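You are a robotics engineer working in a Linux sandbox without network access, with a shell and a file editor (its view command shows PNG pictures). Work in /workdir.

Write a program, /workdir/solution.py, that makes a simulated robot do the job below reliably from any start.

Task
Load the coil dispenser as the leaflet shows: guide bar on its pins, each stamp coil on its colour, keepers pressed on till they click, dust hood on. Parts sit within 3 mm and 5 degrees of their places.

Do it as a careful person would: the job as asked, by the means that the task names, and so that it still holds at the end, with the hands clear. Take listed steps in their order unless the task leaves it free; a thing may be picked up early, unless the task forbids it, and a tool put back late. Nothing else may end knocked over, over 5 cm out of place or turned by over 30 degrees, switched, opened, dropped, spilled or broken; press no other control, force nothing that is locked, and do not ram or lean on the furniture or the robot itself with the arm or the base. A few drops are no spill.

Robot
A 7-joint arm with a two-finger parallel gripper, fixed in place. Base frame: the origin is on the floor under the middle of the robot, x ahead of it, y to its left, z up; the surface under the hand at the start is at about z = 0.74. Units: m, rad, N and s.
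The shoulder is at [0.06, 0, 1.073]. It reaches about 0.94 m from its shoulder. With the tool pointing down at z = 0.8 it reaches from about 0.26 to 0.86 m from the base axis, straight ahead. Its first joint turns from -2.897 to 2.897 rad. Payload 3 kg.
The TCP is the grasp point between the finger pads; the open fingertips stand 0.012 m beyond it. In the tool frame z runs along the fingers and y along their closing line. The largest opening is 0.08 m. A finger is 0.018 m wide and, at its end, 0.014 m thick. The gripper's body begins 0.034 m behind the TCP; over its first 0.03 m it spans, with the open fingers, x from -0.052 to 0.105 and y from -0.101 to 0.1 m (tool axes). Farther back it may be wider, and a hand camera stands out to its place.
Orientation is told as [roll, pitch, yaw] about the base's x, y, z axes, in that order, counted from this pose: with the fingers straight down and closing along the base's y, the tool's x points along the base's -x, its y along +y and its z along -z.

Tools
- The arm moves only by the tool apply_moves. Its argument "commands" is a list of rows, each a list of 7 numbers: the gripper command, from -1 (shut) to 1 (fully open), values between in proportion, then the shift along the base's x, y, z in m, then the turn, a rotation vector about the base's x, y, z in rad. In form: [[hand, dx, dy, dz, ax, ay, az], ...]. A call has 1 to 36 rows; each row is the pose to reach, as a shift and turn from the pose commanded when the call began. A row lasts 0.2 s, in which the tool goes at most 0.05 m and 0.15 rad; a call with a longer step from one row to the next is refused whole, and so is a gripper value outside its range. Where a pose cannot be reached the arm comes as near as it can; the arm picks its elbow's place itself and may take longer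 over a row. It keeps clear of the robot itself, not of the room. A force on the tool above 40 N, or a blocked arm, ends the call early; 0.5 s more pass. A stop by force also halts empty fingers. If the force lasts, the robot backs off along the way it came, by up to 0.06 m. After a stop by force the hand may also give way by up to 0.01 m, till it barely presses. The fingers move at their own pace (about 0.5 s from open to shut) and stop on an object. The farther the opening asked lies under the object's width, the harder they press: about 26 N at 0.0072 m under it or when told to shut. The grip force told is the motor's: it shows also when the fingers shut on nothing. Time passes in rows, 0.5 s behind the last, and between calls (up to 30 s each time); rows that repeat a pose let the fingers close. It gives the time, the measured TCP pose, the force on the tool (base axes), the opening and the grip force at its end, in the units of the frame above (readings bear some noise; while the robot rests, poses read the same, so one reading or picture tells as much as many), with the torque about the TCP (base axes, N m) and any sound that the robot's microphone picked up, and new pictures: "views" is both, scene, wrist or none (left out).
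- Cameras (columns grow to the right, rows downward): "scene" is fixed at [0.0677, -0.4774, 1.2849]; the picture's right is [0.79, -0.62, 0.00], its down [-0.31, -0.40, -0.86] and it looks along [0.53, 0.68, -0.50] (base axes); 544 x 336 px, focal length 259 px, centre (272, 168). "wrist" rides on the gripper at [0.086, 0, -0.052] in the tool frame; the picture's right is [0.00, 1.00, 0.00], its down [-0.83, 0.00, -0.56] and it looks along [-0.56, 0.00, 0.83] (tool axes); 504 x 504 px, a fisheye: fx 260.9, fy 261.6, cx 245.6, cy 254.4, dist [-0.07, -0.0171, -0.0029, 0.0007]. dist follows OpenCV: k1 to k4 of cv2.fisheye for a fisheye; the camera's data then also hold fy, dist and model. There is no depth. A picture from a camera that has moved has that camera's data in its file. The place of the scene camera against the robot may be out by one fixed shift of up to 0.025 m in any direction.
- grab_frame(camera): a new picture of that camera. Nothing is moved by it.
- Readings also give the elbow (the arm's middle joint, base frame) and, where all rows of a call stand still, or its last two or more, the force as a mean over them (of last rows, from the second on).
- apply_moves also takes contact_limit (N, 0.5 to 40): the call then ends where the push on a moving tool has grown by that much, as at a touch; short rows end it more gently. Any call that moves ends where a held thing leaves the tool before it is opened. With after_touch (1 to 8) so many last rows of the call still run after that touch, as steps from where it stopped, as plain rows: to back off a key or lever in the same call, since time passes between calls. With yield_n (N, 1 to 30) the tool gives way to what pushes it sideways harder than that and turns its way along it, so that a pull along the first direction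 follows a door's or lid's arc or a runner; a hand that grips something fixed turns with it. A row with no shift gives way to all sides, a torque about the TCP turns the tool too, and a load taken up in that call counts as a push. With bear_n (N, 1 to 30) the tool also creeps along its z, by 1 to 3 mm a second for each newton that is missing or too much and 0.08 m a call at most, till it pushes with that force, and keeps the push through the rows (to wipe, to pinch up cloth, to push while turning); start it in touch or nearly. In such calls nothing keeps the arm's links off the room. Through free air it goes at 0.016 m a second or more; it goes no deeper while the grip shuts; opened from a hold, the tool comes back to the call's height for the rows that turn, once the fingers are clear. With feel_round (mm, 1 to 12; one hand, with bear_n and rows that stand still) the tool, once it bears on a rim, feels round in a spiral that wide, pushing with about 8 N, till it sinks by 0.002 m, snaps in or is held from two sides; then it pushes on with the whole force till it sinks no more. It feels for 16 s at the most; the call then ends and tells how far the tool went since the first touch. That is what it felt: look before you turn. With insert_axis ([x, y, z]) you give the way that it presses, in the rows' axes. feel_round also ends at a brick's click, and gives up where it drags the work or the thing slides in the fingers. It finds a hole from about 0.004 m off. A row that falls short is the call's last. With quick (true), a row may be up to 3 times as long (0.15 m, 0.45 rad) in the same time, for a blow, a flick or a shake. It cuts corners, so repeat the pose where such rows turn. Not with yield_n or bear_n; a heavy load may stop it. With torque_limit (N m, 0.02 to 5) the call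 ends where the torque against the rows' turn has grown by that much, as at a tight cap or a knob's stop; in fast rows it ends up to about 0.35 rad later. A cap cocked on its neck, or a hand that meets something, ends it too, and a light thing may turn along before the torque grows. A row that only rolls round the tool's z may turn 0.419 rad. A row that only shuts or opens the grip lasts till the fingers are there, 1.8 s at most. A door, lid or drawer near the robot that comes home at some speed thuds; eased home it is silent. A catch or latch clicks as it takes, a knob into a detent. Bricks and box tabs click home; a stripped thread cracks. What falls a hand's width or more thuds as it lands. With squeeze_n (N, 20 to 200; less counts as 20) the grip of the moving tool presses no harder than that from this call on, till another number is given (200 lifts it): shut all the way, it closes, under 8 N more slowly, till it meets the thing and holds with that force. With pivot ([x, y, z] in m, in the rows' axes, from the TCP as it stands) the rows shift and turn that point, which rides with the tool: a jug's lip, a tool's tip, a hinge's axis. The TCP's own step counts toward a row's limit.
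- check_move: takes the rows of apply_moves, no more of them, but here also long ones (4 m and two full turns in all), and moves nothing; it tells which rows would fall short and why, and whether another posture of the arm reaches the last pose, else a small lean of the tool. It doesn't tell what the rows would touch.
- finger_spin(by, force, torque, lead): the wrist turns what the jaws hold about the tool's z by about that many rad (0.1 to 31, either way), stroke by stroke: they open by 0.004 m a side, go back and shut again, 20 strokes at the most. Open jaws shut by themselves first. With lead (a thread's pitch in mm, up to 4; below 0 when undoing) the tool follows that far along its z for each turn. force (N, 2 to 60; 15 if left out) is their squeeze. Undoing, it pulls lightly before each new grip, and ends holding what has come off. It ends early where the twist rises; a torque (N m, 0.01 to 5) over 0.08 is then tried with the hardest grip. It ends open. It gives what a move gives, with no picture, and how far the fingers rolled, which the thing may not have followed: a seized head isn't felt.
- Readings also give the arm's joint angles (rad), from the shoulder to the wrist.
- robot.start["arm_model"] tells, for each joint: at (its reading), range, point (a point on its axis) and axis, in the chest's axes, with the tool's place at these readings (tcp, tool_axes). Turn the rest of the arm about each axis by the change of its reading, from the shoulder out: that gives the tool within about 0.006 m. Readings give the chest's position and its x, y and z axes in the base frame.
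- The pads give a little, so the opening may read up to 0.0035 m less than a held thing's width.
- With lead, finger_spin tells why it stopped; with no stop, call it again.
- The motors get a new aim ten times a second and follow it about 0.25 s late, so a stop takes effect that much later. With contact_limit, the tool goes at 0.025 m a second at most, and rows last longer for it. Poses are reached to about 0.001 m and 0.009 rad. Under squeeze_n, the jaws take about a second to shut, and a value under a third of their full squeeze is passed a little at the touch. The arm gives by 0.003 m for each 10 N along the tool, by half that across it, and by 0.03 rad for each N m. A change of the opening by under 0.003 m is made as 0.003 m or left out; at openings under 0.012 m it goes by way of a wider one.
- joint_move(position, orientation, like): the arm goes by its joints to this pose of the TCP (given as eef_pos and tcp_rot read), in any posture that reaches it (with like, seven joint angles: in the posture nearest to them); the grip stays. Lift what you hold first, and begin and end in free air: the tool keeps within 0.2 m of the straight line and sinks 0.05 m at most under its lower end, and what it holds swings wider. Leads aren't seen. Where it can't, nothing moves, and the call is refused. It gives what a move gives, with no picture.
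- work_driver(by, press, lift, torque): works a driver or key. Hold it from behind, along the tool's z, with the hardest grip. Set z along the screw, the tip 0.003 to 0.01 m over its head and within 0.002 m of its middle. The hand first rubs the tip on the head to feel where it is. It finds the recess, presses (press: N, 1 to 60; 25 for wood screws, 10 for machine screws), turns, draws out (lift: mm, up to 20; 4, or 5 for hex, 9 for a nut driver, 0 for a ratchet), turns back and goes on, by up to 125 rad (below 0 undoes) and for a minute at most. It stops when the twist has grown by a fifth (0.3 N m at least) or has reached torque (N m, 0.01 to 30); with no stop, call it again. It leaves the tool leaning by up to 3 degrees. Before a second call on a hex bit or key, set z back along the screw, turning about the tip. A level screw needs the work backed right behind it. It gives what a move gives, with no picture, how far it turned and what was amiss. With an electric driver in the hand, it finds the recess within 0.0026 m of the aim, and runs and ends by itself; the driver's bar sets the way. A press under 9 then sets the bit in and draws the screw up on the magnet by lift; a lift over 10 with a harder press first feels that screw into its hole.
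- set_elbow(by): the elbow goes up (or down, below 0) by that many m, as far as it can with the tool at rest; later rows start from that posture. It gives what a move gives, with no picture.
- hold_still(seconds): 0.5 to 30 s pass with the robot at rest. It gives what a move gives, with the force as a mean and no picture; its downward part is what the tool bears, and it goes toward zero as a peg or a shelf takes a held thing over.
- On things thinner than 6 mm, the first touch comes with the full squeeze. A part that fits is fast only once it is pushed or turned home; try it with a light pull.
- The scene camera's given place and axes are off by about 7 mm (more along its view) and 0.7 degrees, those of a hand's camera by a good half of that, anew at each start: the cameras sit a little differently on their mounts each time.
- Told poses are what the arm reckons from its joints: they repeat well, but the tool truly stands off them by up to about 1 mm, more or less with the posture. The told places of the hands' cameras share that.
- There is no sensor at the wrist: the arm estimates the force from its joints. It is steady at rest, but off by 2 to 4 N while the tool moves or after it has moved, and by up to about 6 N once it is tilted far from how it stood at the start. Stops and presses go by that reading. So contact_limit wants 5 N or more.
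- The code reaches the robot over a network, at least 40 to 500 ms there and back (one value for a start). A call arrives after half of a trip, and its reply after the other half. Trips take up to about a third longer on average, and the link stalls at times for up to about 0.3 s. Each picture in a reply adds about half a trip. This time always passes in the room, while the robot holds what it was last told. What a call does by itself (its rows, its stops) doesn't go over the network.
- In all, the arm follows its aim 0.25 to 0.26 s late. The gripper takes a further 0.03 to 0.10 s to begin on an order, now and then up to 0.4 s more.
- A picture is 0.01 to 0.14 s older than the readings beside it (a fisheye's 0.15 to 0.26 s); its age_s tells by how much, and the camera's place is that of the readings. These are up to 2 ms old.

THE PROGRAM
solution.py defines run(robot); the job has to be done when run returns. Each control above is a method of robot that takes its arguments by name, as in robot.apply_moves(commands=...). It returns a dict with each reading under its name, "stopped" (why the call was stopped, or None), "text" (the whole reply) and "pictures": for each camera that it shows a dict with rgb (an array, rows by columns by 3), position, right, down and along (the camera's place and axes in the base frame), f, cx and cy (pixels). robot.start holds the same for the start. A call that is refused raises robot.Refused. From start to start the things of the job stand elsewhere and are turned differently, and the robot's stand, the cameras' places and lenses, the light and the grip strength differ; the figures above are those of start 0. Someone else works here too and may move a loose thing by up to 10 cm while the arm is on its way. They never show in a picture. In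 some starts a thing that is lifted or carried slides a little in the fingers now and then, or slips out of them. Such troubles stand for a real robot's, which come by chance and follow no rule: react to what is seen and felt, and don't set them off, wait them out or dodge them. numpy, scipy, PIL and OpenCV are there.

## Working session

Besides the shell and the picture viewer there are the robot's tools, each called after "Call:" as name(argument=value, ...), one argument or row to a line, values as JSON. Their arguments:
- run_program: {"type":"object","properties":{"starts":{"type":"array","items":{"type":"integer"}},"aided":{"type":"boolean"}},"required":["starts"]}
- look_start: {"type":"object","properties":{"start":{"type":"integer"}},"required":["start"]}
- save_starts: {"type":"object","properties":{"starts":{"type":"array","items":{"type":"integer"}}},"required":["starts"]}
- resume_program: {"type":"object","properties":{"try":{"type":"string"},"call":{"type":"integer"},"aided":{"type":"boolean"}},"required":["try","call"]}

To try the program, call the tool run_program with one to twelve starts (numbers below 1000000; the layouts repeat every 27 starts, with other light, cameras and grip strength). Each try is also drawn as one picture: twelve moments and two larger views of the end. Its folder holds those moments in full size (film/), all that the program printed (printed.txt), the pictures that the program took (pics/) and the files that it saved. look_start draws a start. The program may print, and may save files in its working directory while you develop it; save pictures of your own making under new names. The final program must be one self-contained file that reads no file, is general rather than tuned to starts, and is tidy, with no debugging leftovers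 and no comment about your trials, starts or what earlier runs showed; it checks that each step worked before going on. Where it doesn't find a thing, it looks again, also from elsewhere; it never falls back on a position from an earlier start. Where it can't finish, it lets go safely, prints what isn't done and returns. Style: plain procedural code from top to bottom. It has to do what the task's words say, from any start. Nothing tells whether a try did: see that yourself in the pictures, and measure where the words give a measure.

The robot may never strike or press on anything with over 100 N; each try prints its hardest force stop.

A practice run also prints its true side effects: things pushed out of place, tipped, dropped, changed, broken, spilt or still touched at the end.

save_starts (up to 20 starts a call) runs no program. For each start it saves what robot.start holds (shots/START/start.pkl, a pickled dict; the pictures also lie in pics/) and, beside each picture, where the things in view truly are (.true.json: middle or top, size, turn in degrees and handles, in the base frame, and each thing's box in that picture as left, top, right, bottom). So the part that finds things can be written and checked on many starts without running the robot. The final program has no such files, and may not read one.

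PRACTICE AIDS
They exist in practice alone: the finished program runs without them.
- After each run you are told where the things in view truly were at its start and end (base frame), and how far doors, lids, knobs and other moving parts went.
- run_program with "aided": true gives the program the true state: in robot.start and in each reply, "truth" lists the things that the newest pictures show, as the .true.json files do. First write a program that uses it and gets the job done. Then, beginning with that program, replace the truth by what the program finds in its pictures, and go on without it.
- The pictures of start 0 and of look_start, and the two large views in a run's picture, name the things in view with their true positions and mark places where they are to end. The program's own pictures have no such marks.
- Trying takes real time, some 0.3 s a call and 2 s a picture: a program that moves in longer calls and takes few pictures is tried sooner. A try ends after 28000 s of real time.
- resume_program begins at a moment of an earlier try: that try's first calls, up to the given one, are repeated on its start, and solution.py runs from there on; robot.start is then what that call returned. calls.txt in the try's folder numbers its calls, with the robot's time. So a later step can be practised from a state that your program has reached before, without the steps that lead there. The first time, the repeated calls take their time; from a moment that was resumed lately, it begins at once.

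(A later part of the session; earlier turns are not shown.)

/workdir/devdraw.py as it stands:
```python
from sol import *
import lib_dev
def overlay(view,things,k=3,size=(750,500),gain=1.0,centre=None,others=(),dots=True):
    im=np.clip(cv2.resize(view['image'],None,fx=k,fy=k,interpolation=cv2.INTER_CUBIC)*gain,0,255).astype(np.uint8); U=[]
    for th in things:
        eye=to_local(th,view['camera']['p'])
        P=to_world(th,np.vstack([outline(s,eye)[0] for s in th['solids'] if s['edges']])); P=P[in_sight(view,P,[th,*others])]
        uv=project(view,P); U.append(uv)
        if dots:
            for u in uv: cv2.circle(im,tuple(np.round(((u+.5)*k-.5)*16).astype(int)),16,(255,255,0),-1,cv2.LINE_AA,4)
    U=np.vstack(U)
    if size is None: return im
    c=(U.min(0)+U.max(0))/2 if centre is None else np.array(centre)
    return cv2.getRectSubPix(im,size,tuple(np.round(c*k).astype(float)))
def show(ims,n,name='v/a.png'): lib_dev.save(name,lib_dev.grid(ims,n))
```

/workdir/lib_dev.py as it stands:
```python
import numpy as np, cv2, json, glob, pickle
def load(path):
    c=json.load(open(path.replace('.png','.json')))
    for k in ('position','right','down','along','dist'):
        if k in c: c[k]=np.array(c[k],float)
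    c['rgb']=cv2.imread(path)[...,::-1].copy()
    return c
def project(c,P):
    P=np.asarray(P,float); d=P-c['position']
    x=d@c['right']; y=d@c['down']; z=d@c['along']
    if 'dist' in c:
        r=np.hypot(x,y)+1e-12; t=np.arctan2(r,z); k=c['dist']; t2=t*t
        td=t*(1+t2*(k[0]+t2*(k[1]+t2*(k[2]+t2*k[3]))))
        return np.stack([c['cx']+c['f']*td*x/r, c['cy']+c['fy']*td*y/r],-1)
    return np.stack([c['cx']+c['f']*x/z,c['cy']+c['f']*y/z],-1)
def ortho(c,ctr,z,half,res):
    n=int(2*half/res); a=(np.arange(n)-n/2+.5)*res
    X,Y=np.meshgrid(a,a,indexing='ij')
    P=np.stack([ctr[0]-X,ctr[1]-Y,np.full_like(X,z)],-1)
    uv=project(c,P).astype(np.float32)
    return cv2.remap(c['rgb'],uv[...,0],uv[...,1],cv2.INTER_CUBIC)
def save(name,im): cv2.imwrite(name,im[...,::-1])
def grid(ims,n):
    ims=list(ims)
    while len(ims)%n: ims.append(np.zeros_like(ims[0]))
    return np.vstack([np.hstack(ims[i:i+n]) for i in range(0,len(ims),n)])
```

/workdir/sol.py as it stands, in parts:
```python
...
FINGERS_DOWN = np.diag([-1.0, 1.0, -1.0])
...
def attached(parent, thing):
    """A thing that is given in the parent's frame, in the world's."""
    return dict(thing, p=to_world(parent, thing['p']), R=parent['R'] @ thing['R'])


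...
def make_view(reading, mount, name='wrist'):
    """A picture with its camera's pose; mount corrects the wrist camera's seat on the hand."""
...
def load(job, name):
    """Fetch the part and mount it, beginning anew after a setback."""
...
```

```bash
cd /workdir && cut -c1-170 runs/014_start0/log.txt | head -150
```

```text
find_base 
  find base: base (583.1 -38.9 740.7) yaw -98.5 m0.79 n317 s0.46 (6.1s)
survey 
  calibrate 
    #1 t7 1 rows  -> [419.0 -27.8 1067.5 | -0.1 -0.0 -0.0] err 0.4 F[-0.2 -0.9 -0.4] w80.0   
    #2 t8 3 rows  -> [478.6 -33.1 999.8 | -0.6 -11.5 -3.8] err 1.2 F[-1.3 -0.1  1.2] w80.0   
    #3 t9 3 rows  -> [503.8 -32.8 899.6 | -0.2 0.2 -3.7] err 1.1 F[-0.7 -0.7  0.8] w80.0   
    #4 t10 1 rows {'views': 'wrist'} -> [503.5 -32.8 899.7 | -0.1 0.1 -3.7] err 0.3 F[-0.6 -0.8  0.8] w80.0    pic1
    #5 t13 11 rows  -> [582.0 -36.7 880.1 | -0.2 -0.0 -78.2] err 0.4 F[-1.2  0.   1.8] w80.0   
    #6 t13 1 rows {'views': 'wrist'} -> [582.1 -36.8 880.1 | -0.2 0.1 -78.1] err 0.2 F[-0.6 -0.5  1.6] w80.0    pic2
    #7 t14 2 rows  -> [531.6 -33.5 850.7 | 0.3 -0.4 -78.1] err 1.0 F[-0.4 -0.8  1. ] w80.0   
    #8 t15 1 rows {'views': 'wrist'} -> [531.8 -33.6 850.7 | 0.3 -0.2 -78.1] err 0.3 F[-0.2 -1.   0.6] w80.0    pic3
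    #9 t18 11 rows  -> [580.5 -38.6 849.4 | -0.1 -0.1 -3.9] err 0.7 F[-0.9 -0.2  0.9] w80.0   
    #10 t19 1 rows {'views': 'wrist'} -> [580.2 -38.6 849.6 | -0.1 0.0 -4.0] err 0.4 F[-0.5  0.7  0.9] w80.0    pic4
    #11 t22 11 rows  -> [582.2 -35.7 849.9 | 0.1 -0.2 71.2] err 0.5 F[-0.1  0.2  1.1] w80.0   
    #12 t22 1 rows {'views': 'wrist'} -> [582.5 -35.9 849.9 | 0.0 -0.3 71.0] err 0.4 F[-0.1  0.5  0.9] w80.0    pic5
    #13 t24 2 rows  -> [511.4 -32.6 879.6 | -0.1 0.0 70.9] err 0.5 F[ 0.  -0.1 -0.2] w80.0   
    #14 t24 1 rows {'views': 'wrist'} -> [511.9 -32.4 879.5 | -0.1 0.3 70.9] err 0.6 F[ 0.  -0.2  0. ] w80.0    pic6
    fit base (581.3 -36.9 740.0) yaw -98.4 m0.81 n1903 s0.40 d[-0.9  0.5  0. ] r[0.  0.  1.6] [ 0.9 -0.3  3.1 -3.1  1.  -4.8]
    fit base (581.3 -36.9 740.1) yaw -98.4 m0.81 n1903 s0.40 d[-0.  0.  0.] r[0. 0. 0.] [ 0.9 -0.4  3.1 -3.1  1.  -5.1]
  #15 t30 19 rows  -> [599.0 -38.4 960.9 | -7.5 -5.0 -55.2] err 1.1 F[-2.1 -0.6 -1.2] w80.0   
  #16 t30 1 rows {'views': 'wrist'} -> [598.8 -38.6 960.4 | -7.4 -5.0 -55.1] err 0.6 F[-1.5  0.2 -1.1] w80.0    pic7
  #17 t33 8 rows  -> [598.8 -38.2 960.5 | -0.3 -8.4 -3.5] err 0.6 F[ 0.4 -0.8 -0.1] w80.0   
  #18 t33 1 rows {'views': 'wrist'} -> [598.6 -38.0 960.0 | -0.4 -8.4 -3.7] err 0.6 F[ 0.6  0.  -0.5] w80.0    pic8
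  #19 t36 8 rows  -> [598.9 -37.5 959.6 | 6.5 -5.9 48.0] err 0.7 F[-0.1  0.2  1. ] w80.0   
  #20 t36 1 rows {'views': 'wrist'} -> [598.9 -37.8 959.6 | 6.5 -6.0 47.8] err 0.4 F[-0.4  0.1  0.5] w80.0    pic9
  #21 t38 4 rows  -> [478.5 -30.1 1000.3 | 10.2 -14.2 36.6] err 0.8 F[ 0.4 -0.3  0.2] w80.0   
  #22 t38 1 rows {'views': 'wrist'} -> [479.2 -29.9 1000.4 | 10.2 -13.8 36.7] err 0.8 F[ 1.  -0.8 -0.6] w80.0    pic10
  #23 t42 14 rows  -> [478.6 -30.5 999.8 | -11.9 -12.0 -44.2] err 0.8 F[-1.5 -0.2  0.5] w80.0   
  #24 t43 1 rows {'views': 'wrist'} -> [478.7 -30.3 999.9 | -11.8 -12.1 -44.0] err 0.3 F[-1.1  0.2  0.8] w80.0    pic11
  find_leaflet : leaflet (832.7 -37.9 744.7) yaw -1.3 m0.96 n688 s0.00 (1.4s)
  find_wall : wall (559.8 434.5 740.0) yaw -0.3 m0.00 n0 s0.00 (0.6s)
  find red coil: coil (728.6 268.9 739.6) yaw -0.0 m0.81 n299 s0.26 (1.4s)
  find blue coil: coil (680.9 -61.1 739.7) yaw 0.0 m0.84 n447 s0.39 (1.4s)
  find green coil: coil (776.8 31.5 739.2) yaw 0.0 m0.80 n452 s0.36 (1.5s)
  find hood:  (8.4s)
  find hood: hood (528.1 -229.2 739.8) yaw 160.8 m0.70 n1218 s0.34 (9.1s)
  find red keeper: keeper (712.4 99.6 739.0) yaw 0.0 m0.87 n245 s0.30; keeper (599.3 268.2 739.8) yaw 0.0 m0.85 n147 s0.32; keeper (836.6 237.3 739.4) yaw 0.0 m0.85 n197 
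  find blue keeper: keeper (599.3 268.2 739.8) yaw 0.0 m0.85 n147 s0.32; keeper (836.6 237.3 739.4) yaw 0.0 m0.85 n197 s0.35 (1.3s)
  find green keeper: keeper (836.6 237.3 739.4) yaw 0.0 m0.85 n197 s0.35 (1.2s)
  find bar: bar (491.0 134.4 739.1) yaw 166.5 m0.92 n449 s0.57 (12.0s)
load bar
  pick_up bar
    plan_grasp : [519.2 127.6 754.5 | 0.0 -0.0 -13.5] w21 final True gap 40.4 (1.2s)
    #25 t75 7 rows  -> [519.7 127.8 839.3 | 0.4 -0.2 -13.4] err 0.7 F[-0.2  0.3  0.8] w21.0   
    #26 t76 1 rows {'views': 'wrist'} -> [519.6 127.5 839.5 | 0.4 -0.2 -13.5] err 0.4 F[-0.2  0.3  0.8] w21.0    pic12
    fit bar (491.7 134.6 739.1) yaw 166.4 m0.95 n96 s0.57 d[-0.6 -0.3 -0. ] r[-0.  -0.  -0.1] 
    fit base (581.5 -36.6 739.7) yaw -98.3 m0.79 n255 s0.40 d[-0.4  0.1 -0.3] r[0.  0.  0.1] 
    fit keeper (599.6 269.6 739.7) yaw 0.0 m0.87 n49 s0.32 d[ 0.4  1.4 -0.1] r[-0.  0.  0.] 
    plan_grasp : [519.9 127.7 754.5 | 0.0 -0.0 -13.6] w21 final True gap 39.9 (1.2s)
    #27 t78 1 rows  -> [519.8 127.6 839.6 | 0.0 0.1 -13.5] err 0.3 F[-0.3 -0.3  1.2] w21.0   
    #28 t82 18 rows {'contact_limit': 9} -> [519.8 127.6 754.2 | 0.0 0.1 -13.5] err 0.4 F[0.4 1.  1.5] w21.0   
    #29 t83 1 rows  -> [519.8 127.4 754.1 | -0.3 -0.2 -13.5] err 0.5 F[-0.4  2.   1.3] w11.2   
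    #30 t84 4 rows  -> [519.5 127.0 840.6 | -0.3 -0.2 -13.5] err 0.8 F[ 0.1  0.4 -0.8] w11.2   
  mount bar
    line_up bar
      plan_seat bar: [553.5 -61.8 772.2 | 0.0 -0.0 -98.3] (0.0s)
      #31 t88 12 rows  -> [554.2 -61.5 838.6 | 0.1 -0.3 -98.1] err 1.0 F[ 0.9 -0.4  0.4] w11.2   
      #32 t88 1 rows {'views': 'wrist'} -> [554.0 -61.7 839.4 | 0.3 -0.0 -98.5] err 1.0 F[ 0.1  0.8 -0.3] w11.2    pic13
      track_held 
        fit bar (558.6 -33.1 825.2) yaw -98.6 m0.81 n74 s0.57 d[0.1 0.3 0.1] r[-0.5  0.1 -0.1] 
      fit base (581.4 -37.4 740.1) yaw -98.7 m0.88 n246 s0.40 d[0.8 0.1 0.3] r[-0.   0.  -0.3] 
      plan_seat bar: [553.0 -62.2 772.5 | -0.2 -0.4 -98.5] (0.0s)
      #33 t90 2 rows  -> [552.6 -61.5 792.6 | -0.2 -0.7 -98.4] err 0.9 F[-0.3 -0.1  0.1] w11.2   
      #34 t91 1 rows {'views': 'wrist'} -> [552.4 -61.6 792.5 | -0.2 -0.5 -98.5] err 0.3 F[-0.5 -0.3 -0.6] w11.2    pic14
      track_held 
        fit bar (557.1 -33.1 778.1) yaw -98.5 m0.81 n74 s0.57 d[-0.  -0.   0.1] r[0.1 0.1 0.2] 
      fit base (581.6 -37.3 739.8) yaw -98.4 m0.88 n207 s0.40 d[-0.1  0.2 -0.2] r[-0.  -0.   0.3] 
      plan_seat bar: [553.3 -62.3 772.2 | -0.2 -0.3 -98.4] (0.0s)
      #35 t92 1 rows  -> [553.9 -63.1 792.1 | -0.6 -0.3 -98.5] err 1.0 F[-0.7 -0.3 -0.8] w11.2   
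      #36 t92 1 rows  -> [552.8 -61.0 792.5 | -0.0 -0.2 -98.4] err 1.5 F[-1.5  0.1  0.4] w11.2   
      #37 t93 1 rows  -> [553.5 -63.4 792.2 | -0.0 -0.2 -98.4] err 1.1 F[-0.8 -0.2 -0.3] w11.2   
    #38 t95 5 rows {'contact_limit': 8} -> [553.3 -62.1 772.3 | -0.3 -0.5 -98.4] err 1.6 F[ 0.6 -0.3  2.5] w11.2 stopped in row 5: the force on the tool changed by as muc
    #39 t96 1 rows  -> [553.3 -62.0 772.3 | -0.6 -0.3 -98.4] err 0.5 F[-0.2 -0.6  0.2] w21.3   
    #40 t97 3 rows  -> [552.6 -62.4 837.0 | -0.6 -0.3 -98.4] err 0.8 F[0.3 1.  0.1] w21.3   
    is_seated bar
      #41 t98 1 rows {'views': 'wrist'} -> [553.0 -62.3 836.9 | -0.6 -0.3 -98.4] err 0.4 F[ 0.3  1.2 -0.2] w21.3    pic15
      fit bar (557.8 -33.2 757.6) yaw -98.4 m0.92 n92 s0.00 d[-0.6 -0.2 -0.2] r[-0.   0.1  0. ] 
load red coil
  pick_up red coil
    plan_grasp : [728.6 268.9 763.6 | 0.0 -0.0 -80.0] w53 final True gap 45.3 (0.8s)
    #42 t101 10 rows  -> [728.8 269.5 848.7 | 0.3 0.0 -80.0] err 0.7 F[ 0.1 -0.4  1.5] w53.2   
    #43 t102 1 rows {'views': 'wrist'} -> [728.5 269.0 848.5 | 0.4 -0.2 -80.0] err 0.7 F[ 0.8 -1.3  1.1] w53.2    pic16
    fit coil (730.6 269.9 739.8) yaw 0.0 m0.88 n88 s0.26 d[1.9 1.  0.2] r[-0.  0.  0.] 
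    fit keeper (712.6 98.1 739.0) yaw 0.0 m0.94 n49 s0.30 d[ 0.2 -1.5 -0. ] r[ 0.  0. -0.] 
    fit keeper (600.1 269.0 739.6) yaw 0.0 m0.89 n49 s0.32 d[ 0.5 -0.6 -0.1] r[ 0. -0. -0.] 
    fit keeper (838.3 237.8 739.3) yaw 0.0 m0.90 n49 s0.35 d[ 1.7  0.4 -0.1] r[0. 0. 0.] 
    plan_grasp : [730.6 269.9 763.8 | 0.0 -0.0 -80.0] w53 final True gap 44.3 (0.6s)
    #44 t104 1 rows  -> [730.9 269.2 848.5 | -0.3 -0.0 -80.0] err 0.9 F[0.  0.  0.2] w53.2   
    #45 t104 1 rows  -> [731.2 271.1 848.8 | -0.0 0.3 -80.1] err 1.4 F[-0.7 -0.4 -0.3] w53.2   
    #46 t105 1 rows  -> [730.0 269.2 849.5 | 0.0 -0.2 -80.0] err 1.1 F[ 0.1  1.  -0.1] w53.2   
    #47 t106 1 rows  -> [730.5 269.7 848.3 | 0.0 -0.1 -80.0] err 0.6 F[0.1 0.5 1.6] w53.2   
    #48 t110 17 rows {'contact_limit': 9} -> [730.9 270.5 763.9 | 0.0 -0.0 -80.0] err 0.7 F[-1.  -0.6  1.4] w53.2   
    #49 t111 1 rows  -> [730.9 270.4 763.8 | 0.0 -0.0 -80.0] err 0.1 F[-0.9 -0.6  1.4] w42.3   
    #50 t112 4 rows  -> [730.7 269.9 849.2 | 0.0 -0.0 -80.0] err 0.7 F[ 1.2  0.5 -0.7] w42.3   
  mount red coil
    line_up red coil
      plan_seat red coil: [598.0 18.9 781.7 | 0.0 -0.0 -98.4] (0.0s)
      #51 t114 8 rows  -> [598.0 20.1 848.5 | 0.2 -0.0 -98.4] err 1.2 F[ 0.1 -0.2 -0.8] w42.3   
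      #52 t115 1 rows {'views': 'wrist'} -> [598.2 19.7 848.5 | 0.1 -0.0 -98.4] err 0.5 F[ 0.2 -0.1 -1. ] w42.3    pic17
      track_held 
        fit coil (598.4 20.1 825.5) yaw -98.4 m0.91 n66 s0.26 d[-0.4  0.1  0.8] r[-0.1 -0.4  0. ] 
      fit base (581.6 -37.7 739.6) yaw -98.4 m0.83 n132 s0.40 d[ 0.4  0.1 -0.2] r[-0. -0.  0.] 
      plan_seat red coil: [597.8 17.9 780.6 | 0.4 -0.2 -98.4] (0.0s)
      #53 t117 1 rows  -> [597.3 17.8 820.6 | 0.4 0.1 -98.4] err 0.6 F[-0.9 -0.6  0.4] w42.3   
      #54 t117 1 rows {'views': 'wrist'} -> [597.2 17.3 820.4 | 0.4 0.1 -98.4] err 0.5 F[-0.1  0.  -0.4] w42.3    pic18
      track_held 
        fit coil (597.3 17.8 797.4) yaw -98.4 m0.90 n66 s0.26 d[ 0.1  0.  -0. ] r[-0.1 -0.1  0. ] 
      fit base (581.5 -38.2 739.5) yaw -98.3 m0.87 n115 s0.40 d[ 0.5 -0.1 -0.1] r[-0.  -0.   0.1] 
      plan_seat red coil: [597.5 17.5 780.5 | 0.5 -0.3 -98.3] (0.0s)
      #55 t118 1 rows  -> [597.8 18.1 820.4 | 0.4 0.1 -98.4] err 0.8 F[-0.5 -0.5  0. ] w42.3   
      #56 t119 1 rows  -> [597.8 17.3 820.8 | 0.5 -0.7 -98.4] err 0.7 F[-0.2  0.8 -0.1] w42.3   
      #57 t120 1 rows  -> [597.7 17.2 820.6 | 0.9 -0.2 -98.0] err 0.7 F[0.5 0.5 0.3] w42.3   
    #58 t122 9 rows {'contact_limit': 8} -> [597.4 18.2 782.1 | 0.2 -0.4 -98.4] err 3.2 F[0.5 0.7 1.6] w42.3 stopped in row 9: the force on the tool changed by as much as
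    #59 t123 1 rows  -> [596.8 17.6 781.9 | 0.2 -0.3 -98.4] err 0.9 F[-0.3  0.2  1.2] w53.2   
    #60 t124 3 rows  -> [596.9 17.3 836.8 | 0.2 -0.4 -98.4] err 0.6 F[-1.1  0.3  0.4] w53.2   
    is_seated red coil
      #61 t125 1 rows {'views': 'wrist'} -> [597.0 17.2 836.6 | 0.2 -0.4 -98.4] err 0.2 F[-1.   0.3  0.6] w53.2    pic19
      fit coil (598.0 20.2 759.5) yaw -98.3 m0.78 n81 s0.00 d[-2.2 -0.1  2. ] r[ 0.2 -0.7  0. ] 
load blue coil
  pick_up blue coil
    plan_grasp : [680.9 -61.1 763.7 | 0.0 -0.0 -50.0] w53 final True gap 15.5 (0.8s)
    #62 t128 7 rows  -> [681.4 -61.2 849.1 | -0.2 0.2 -49.9] err 0.7 F[-1.5  0.9  1. ] w53.2   
    #63 t129 1 rows {'views': 'wrist'} -> [680.9 -60.8 849.1 | -0.2 0.2 -50.0] err 0.7 F[ 0.4 -0.2  0.3] w53.2    pic20
    fit coil (681.2 -61.2 739.8) yaw 0.0 m0.93 n88 s0.39 d[ 0.3 -0.1  0.1] r[-0.  0.  0.] 
    fit base (581.7 -37.2 739.8) yaw -98.3 m0.86 n238 s0.40 d[-1.1  0.1  0.4] r[-0. -0.  0.] 
    fit coil (777.7 31.9 739.3) yaw -0.0 m0.84 n89 s0.36 d[0.9 0.3 0.1] r[ 0.  0. -0.] 
    fit keeper (712.9 100.2 738.9) yaw 0.0 m0.86 n49 s0.30 d[ 0.3  2.1 -0.1] r[-0.  0.  0.] 
    plan_grasp : [681.2 -61.2 763.8 | 0.0 -0.0 -50.0] w53 final True gap 16.0 (0.8s)
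    #64 t130 1 rows  -> [681.7 -61.3 848.9 | 0.2 -0.1 -49.9] err 0.5 F[-0.6  0.3  0.1] w53.2   
    #65 t131 1 rows  -> [681.1 -61.3 849.0 | -0.2 0.2 -50.0] err 0.4 F[-0.1  0.2 -0.1] w53.2   
    #66 t135 18 rows {'contact_limit': 9} -> [681.4 -60.6 763.7 | -0.1 -0.3 -50.0] err 0.7 F[-0.9 -0.3  1. ] w53.2   
    #67 t137 1 rows  -> [681.4 -60.5 763.5 | -0.1 -0.3 -50.0] err 0.2 F[-0.9 -0.3  1. ] w43.2   
    #68 t138 4 rows  -> [680.9 -60.6 849.1 | -0.0 -0.2 -50.0] err 0.5 F[-0.7 -1.1  0.9] w43.2   
  mount blue coil
    line_up blue coil
      plan_seat blue coil: [589.6 -38.3 781.7 | 0.0 0.0 -98.3] (0.0s)
      #69 t140 7 rows  -> [589.5 -38.8 848.8 | 0.1 0.1 -98.1] err 0.6 F[-0.3  0.9 -0.4] w43.2   
      #70 t141 1 rows {'views': 'wrist'} -> [589.9 -38.7 848.6 | 0.1 0.1 -98.2] err 0.5 F[ 0.6  0.9 -0.1] w43.2    pic21
      track_held 
        fit coil (590.0 -38.5 825.8) yaw -98.2 m0.94 n65 s0.39 d[-0.2  0.1  1. ] r[-0.1 -0.3  0. ] 
      fit base (581.4 -37.2 739.7) yaw -98.4 m0.91 n176 s0.40 d[ 0.  -0.2 -0.1] r[-0.   0.  -0.1] 
      plan_seat blue coil: [589.1 -38.6 780.5 | 0.3 -0.2 -98.4] (0.0s)
      #71 t142 1 rows  -> [588.8 -38.8 820.7 | 0.2 -0.4 -98.3] err 0.5 F[-1.  -0.1  0.9] w43.2   
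      #72 t143 1 rows {'views': 'wrist'} -> [588.6 -38.8 820.6 | 0.1 -0.3 -98.3] err 0.3 F[-0.6 -0.3  0.8] w43.2    pic22
      track_held 
        fit coil (588.9 -38.6 797.8) yaw -98.3 m0.96 n65 s0.39 d[-0. -0.  0.] r[-0.  0.  0.] 
      fit base (581.6 -37.3 739.8) yaw -98.4 m0.93 n135 s0.40 d[0.1 0.2 0.2] r[-0.  0. -0.] 
      plan_seat blue coil: [589.2 -38.8 780.7 | 0.2 -0.2 -98.4] (0.0s)
      #73 t144 1 rows  -> [589.1 -38.0 820.1 | 0.1 -0.3 -98.7] err 1.0 F[-0.3  0.2  1.3] w43.2   
```

View /workdir/runs/014_start0/film.png

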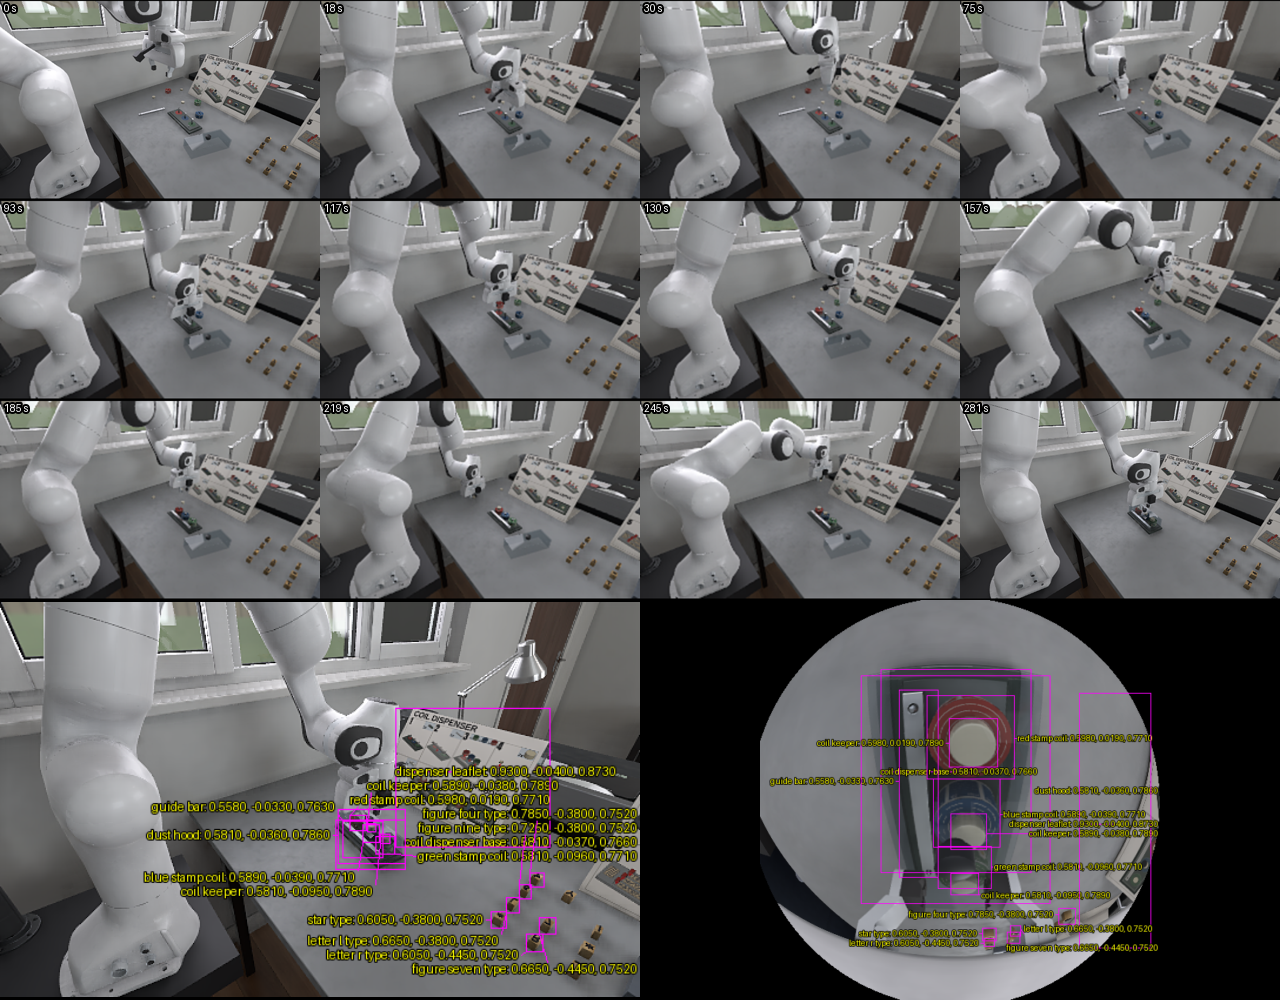

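```bash
cd /workdir && sed -n '/^load red keeper/,/^load blue keeper/p;/^load hood/,$p' runs/014_start0/log.txt | cut -c1-165 | grep -v "plan_\|1 rows  ->" ; ls runs/014_start0/pics | wc -l
cat > rl.py <<'EOF'
from sol import *
from devdraw import *
import pickle,glob
def runlog(run):
    d=glob.glob(f'runs/{run}')[0]; L=pickle.load(open(d+'/log.pkl','rb'))['pics']; F=sorted(glob.glob(d+'/pics/*_wrist.png'))
    assert len(F)==len(L),(len(F),len(L))
    for r,f in zip(L,F): r['file']=f
    return L
def view_of(r,mount=None):
    r['pictures']['wrist']['rgb']=cv2.imread(r['file'])[...,::-1].copy()
    return make_view(r,r['mount'] if mount is None else mount)
def held_of(r):
    return attached({'p':np.array(r['eef_pos']),'R':Rotation.from_euler('xyz',r['tcp_rot']).as_matrix()@FINGERS_DOWN},r['held'])
EOF
python3 - <<'EOF'
from rl import *
L=runlog('014_start0'); ims=[]
H=[i for i,r in enumerate(L) if r['held']]; print([(i,L[i]['held']['kind']) for i in H])
for i in (14,18,30,42):
    v=view_of(L[i]); h=held_of(L[i]); ims.append(overlay(v,[h,L[i]['things']['base']],k=2.2,size=(900,700),centre=(250,270),others=[h]))
show(ims,2)
EOF
```

```text
load red keeper
  pick_up red keeper
    #100 t182 6 rows  -> [713.5 99.2 839.8 | 0.0 -0.0 -100.0] err 1.0 F[-0.6  0.8 -0.4] w31.2   
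    #101 t183 1 rows {'views': 'wrist'} -> [713.0 99.2 839.5 | 0.2 -0.2 -99.9] err 0.7 F[-1.1 -0.4  0.1] w31.2    pic28
    fit keeper (712.6 98.9 738.7) yaw 0.0 m0.79 n49 s0.30 d[-0.1 -0.8 -0.1] r[ 0. -0. -0.] 
    fit base (580.8 -38.1 739.6) yaw -98.4 m0.89 n46 s0.40 d[ 1.  -0.5  0. ] r[0. 0. 0.] 
    #106 t191 18 rows {'contact_limit': 9} -> [712.3 98.6 754.9 | 0.2 -0.0 -99.9] err 0.6 F[-0.4 -0.2  1. ] w31.2   
    #108 t193 4 rows  -> [711.5 98.7 838.6 | 0.2 0.1 -99.9] err 1.3 F[-0.6  0.2  1. ] w21.3   
  mount red keeper
    line_up red keeper
      #109 t195 4 rows  -> [597.3 18.3 839.3 | 0.2 -0.1 -98.3] err 0.4 F[ 0.2 -0.2  1. ] w21.3   
      #110 t195 1 rows {'views': 'wrist'} -> [597.5 18.6 839.1 | 0.2 -0.1 -98.3] err 0.4 F[ 0.1 -0.2  1.1] w21.3    pic29
      track_held 
        fit keeper (597.8 19.6 824.4) yaw -98.3 m0.90 n23 s0.30 d[-1.   0.2 -0.2] r[-0.   1.2  0. ] 
      fit base (581.4 -38.0 739.1) yaw -98.3 m0.89 n111 s0.40 d[-0.2  0.6 -0.5] r[-0.  -0.   0.1] 
      #112 t197 1 rows {'views': 'wrist'} -> [597.3 17.1 812.5 | -1.2 0.3 -98.4] err 0.5 F[-1.2  0.6  1.2] w21.3    pic30
      track_held 
        fit keeper (597.6 17.6 797.7) yaw -98.4 m0.90 n23 s0.30 d[ 0.1  0.1 -0.1] r[-0.   0.3 -0. ] 
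      fit base (581.5 -38.1 739.7) yaw -98.2 m0.93 n104 s0.40 d[0.  0.1 0.6] r[-0.  -0.   0.1] 
    #116 t201 4 rows {'contact_limit': 8} -> [597.7 18.1 799.1 | -1.7 0.1 -97.9] err 3.2 F[-1.1  1.8  5.6] w21.3   
    press_home 
      #117 t203 8 rows {'bear_n': 16} -> [597.7 18.4 797.9 | -1.7 0.1 -97.9] err 1.2 F[-6.1  1.9 18. ] w21.3  snap 
    #120 t206 2 rows  -> [596.8 17.8 834.0 | -1.8 0.1 -98.0] err 3.5 F[-0.2  0.3  0.5] w31.2   
    is_seated red keeper
      #121 t207 1 rows {'views': 'wrist'} -> [597.0 17.9 833.9 | -1.8 0.1 -98.0] err 0.2 F[-0.2  0.1  0.3] w31.2    pic31
      fit keeper (597.9 18.6 782.7) yaw -98.2 m0.84 n49 s0.00 d[-0.5  0.1  0.1] r[ 0. -0. -0.] 
load blue keeper
load hood
  pick_up hood
    #157 t260 1 rows {'views': 'wrist'} -> [528.4 -229.6 891.9 | -0.3 -0.1 -19.1] err 0.4 F[-0.1  0.3 -0.4] w31.2    pic40
    fit hood (527.7 -229.0 739.5) yaw 161.0 m0.65 n361 s0.34 d[ 0.4 -0.  -0.2] r[ 0.  -0.   0.2] 
    fit base (579.3 -39.1 739.9) yaw -97.8 m0.74 n111 s0.40 d[ 3.1 -1.6  0.2] r[0.  0.  0.6] 
    #159 t266 18 rows {'contact_limit': 9} -> [527.7 -229.0 805.9 | 0.1 0.2 -19.1] err 0.7 F[0.4 0.1 0.2] w31.2   
    #161 t268 4 rows  -> [527.2 -228.7 891.7 | -0.3 -0.0 -19.1] err 0.4 F[-0.4 -0.5 -1. ] w21.5   
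  mount hood
    line_up hood
      #163 t272 1 rows {'views': 'wrist'} -> [579.7 -39.3 891.9 | -0.0 -0.3 -97.7] err 0.9 F[-0.8  0.5 -2. ] w21.5    pic41
      track_held 
        fit hood (580.3 -39.6 825.7) yaw 82.4 m0.79 n222 s0.34 d[-0.2 -0.3  0.3] r[-0.  -0.1  0. ] 
      fit base (581.7 -36.5 739.5) yaw -98.3 m0.88 n146 s0.40 d[-2.9  2.  -0.4] r[-0.   0.  -0.4] 
      #165 t274 1 rows {'views': 'wrist'} -> [581.5 -36.2 867.8 | -0.1 -0.1 -98.3] err 0.5 F[ 0.7  0.2 -1.4] w21.5    pic42
      track_held 
        fit hood (581.8 -36.5 801.6) yaw 81.8 m0.82 n222 s0.34 d[0.  0.1 0. ] r[ 0.2 -0.   0.1] 
      fit base (581.4 -37.1 739.5) yaw -98.5 m0.93 n140 s0.40 d[ 0.6 -0.3  0. ] r[ 0.   0.  -0.2] 
    #167 t278 11 rows {'contact_limit': 8} -> [581.5 -36.4 817.8 | -0.1 -0.1 -98.3] err 3.3 F[-0.4 -0.4  2.1] w21.5 stopped in row 11: the force on the tool changed 
    is_seated hood
      #170 t281 1 rows {'views': 'wrist'} -> [581.8 -36.2 836.6 | -0.1 -0.1 -98.3] err 0.4 F[ 0.6 -0.2  0.6] w30.5    pic43
      fit hood (581.4 -37.2 751.3) yaw -98.3 m0.74 n249 s0.00 d[0.1 0.1 1.5] r[-0.2  0.   0.1] 
90
[(13, 'bar'), (14, 'bar'), (17, 'coil'), (18, 'coil'), (21, 'coil'), (22, 'coil'), (25, 'coil'), (26, 'coil'), (29, 'keeper'), (30, 'keeper'), (33, 'keeper'), (34, 'keeper'), (37, 'keeper'), (38, 'keeper'), (41, 'hood'), (42, 'hood')]
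```

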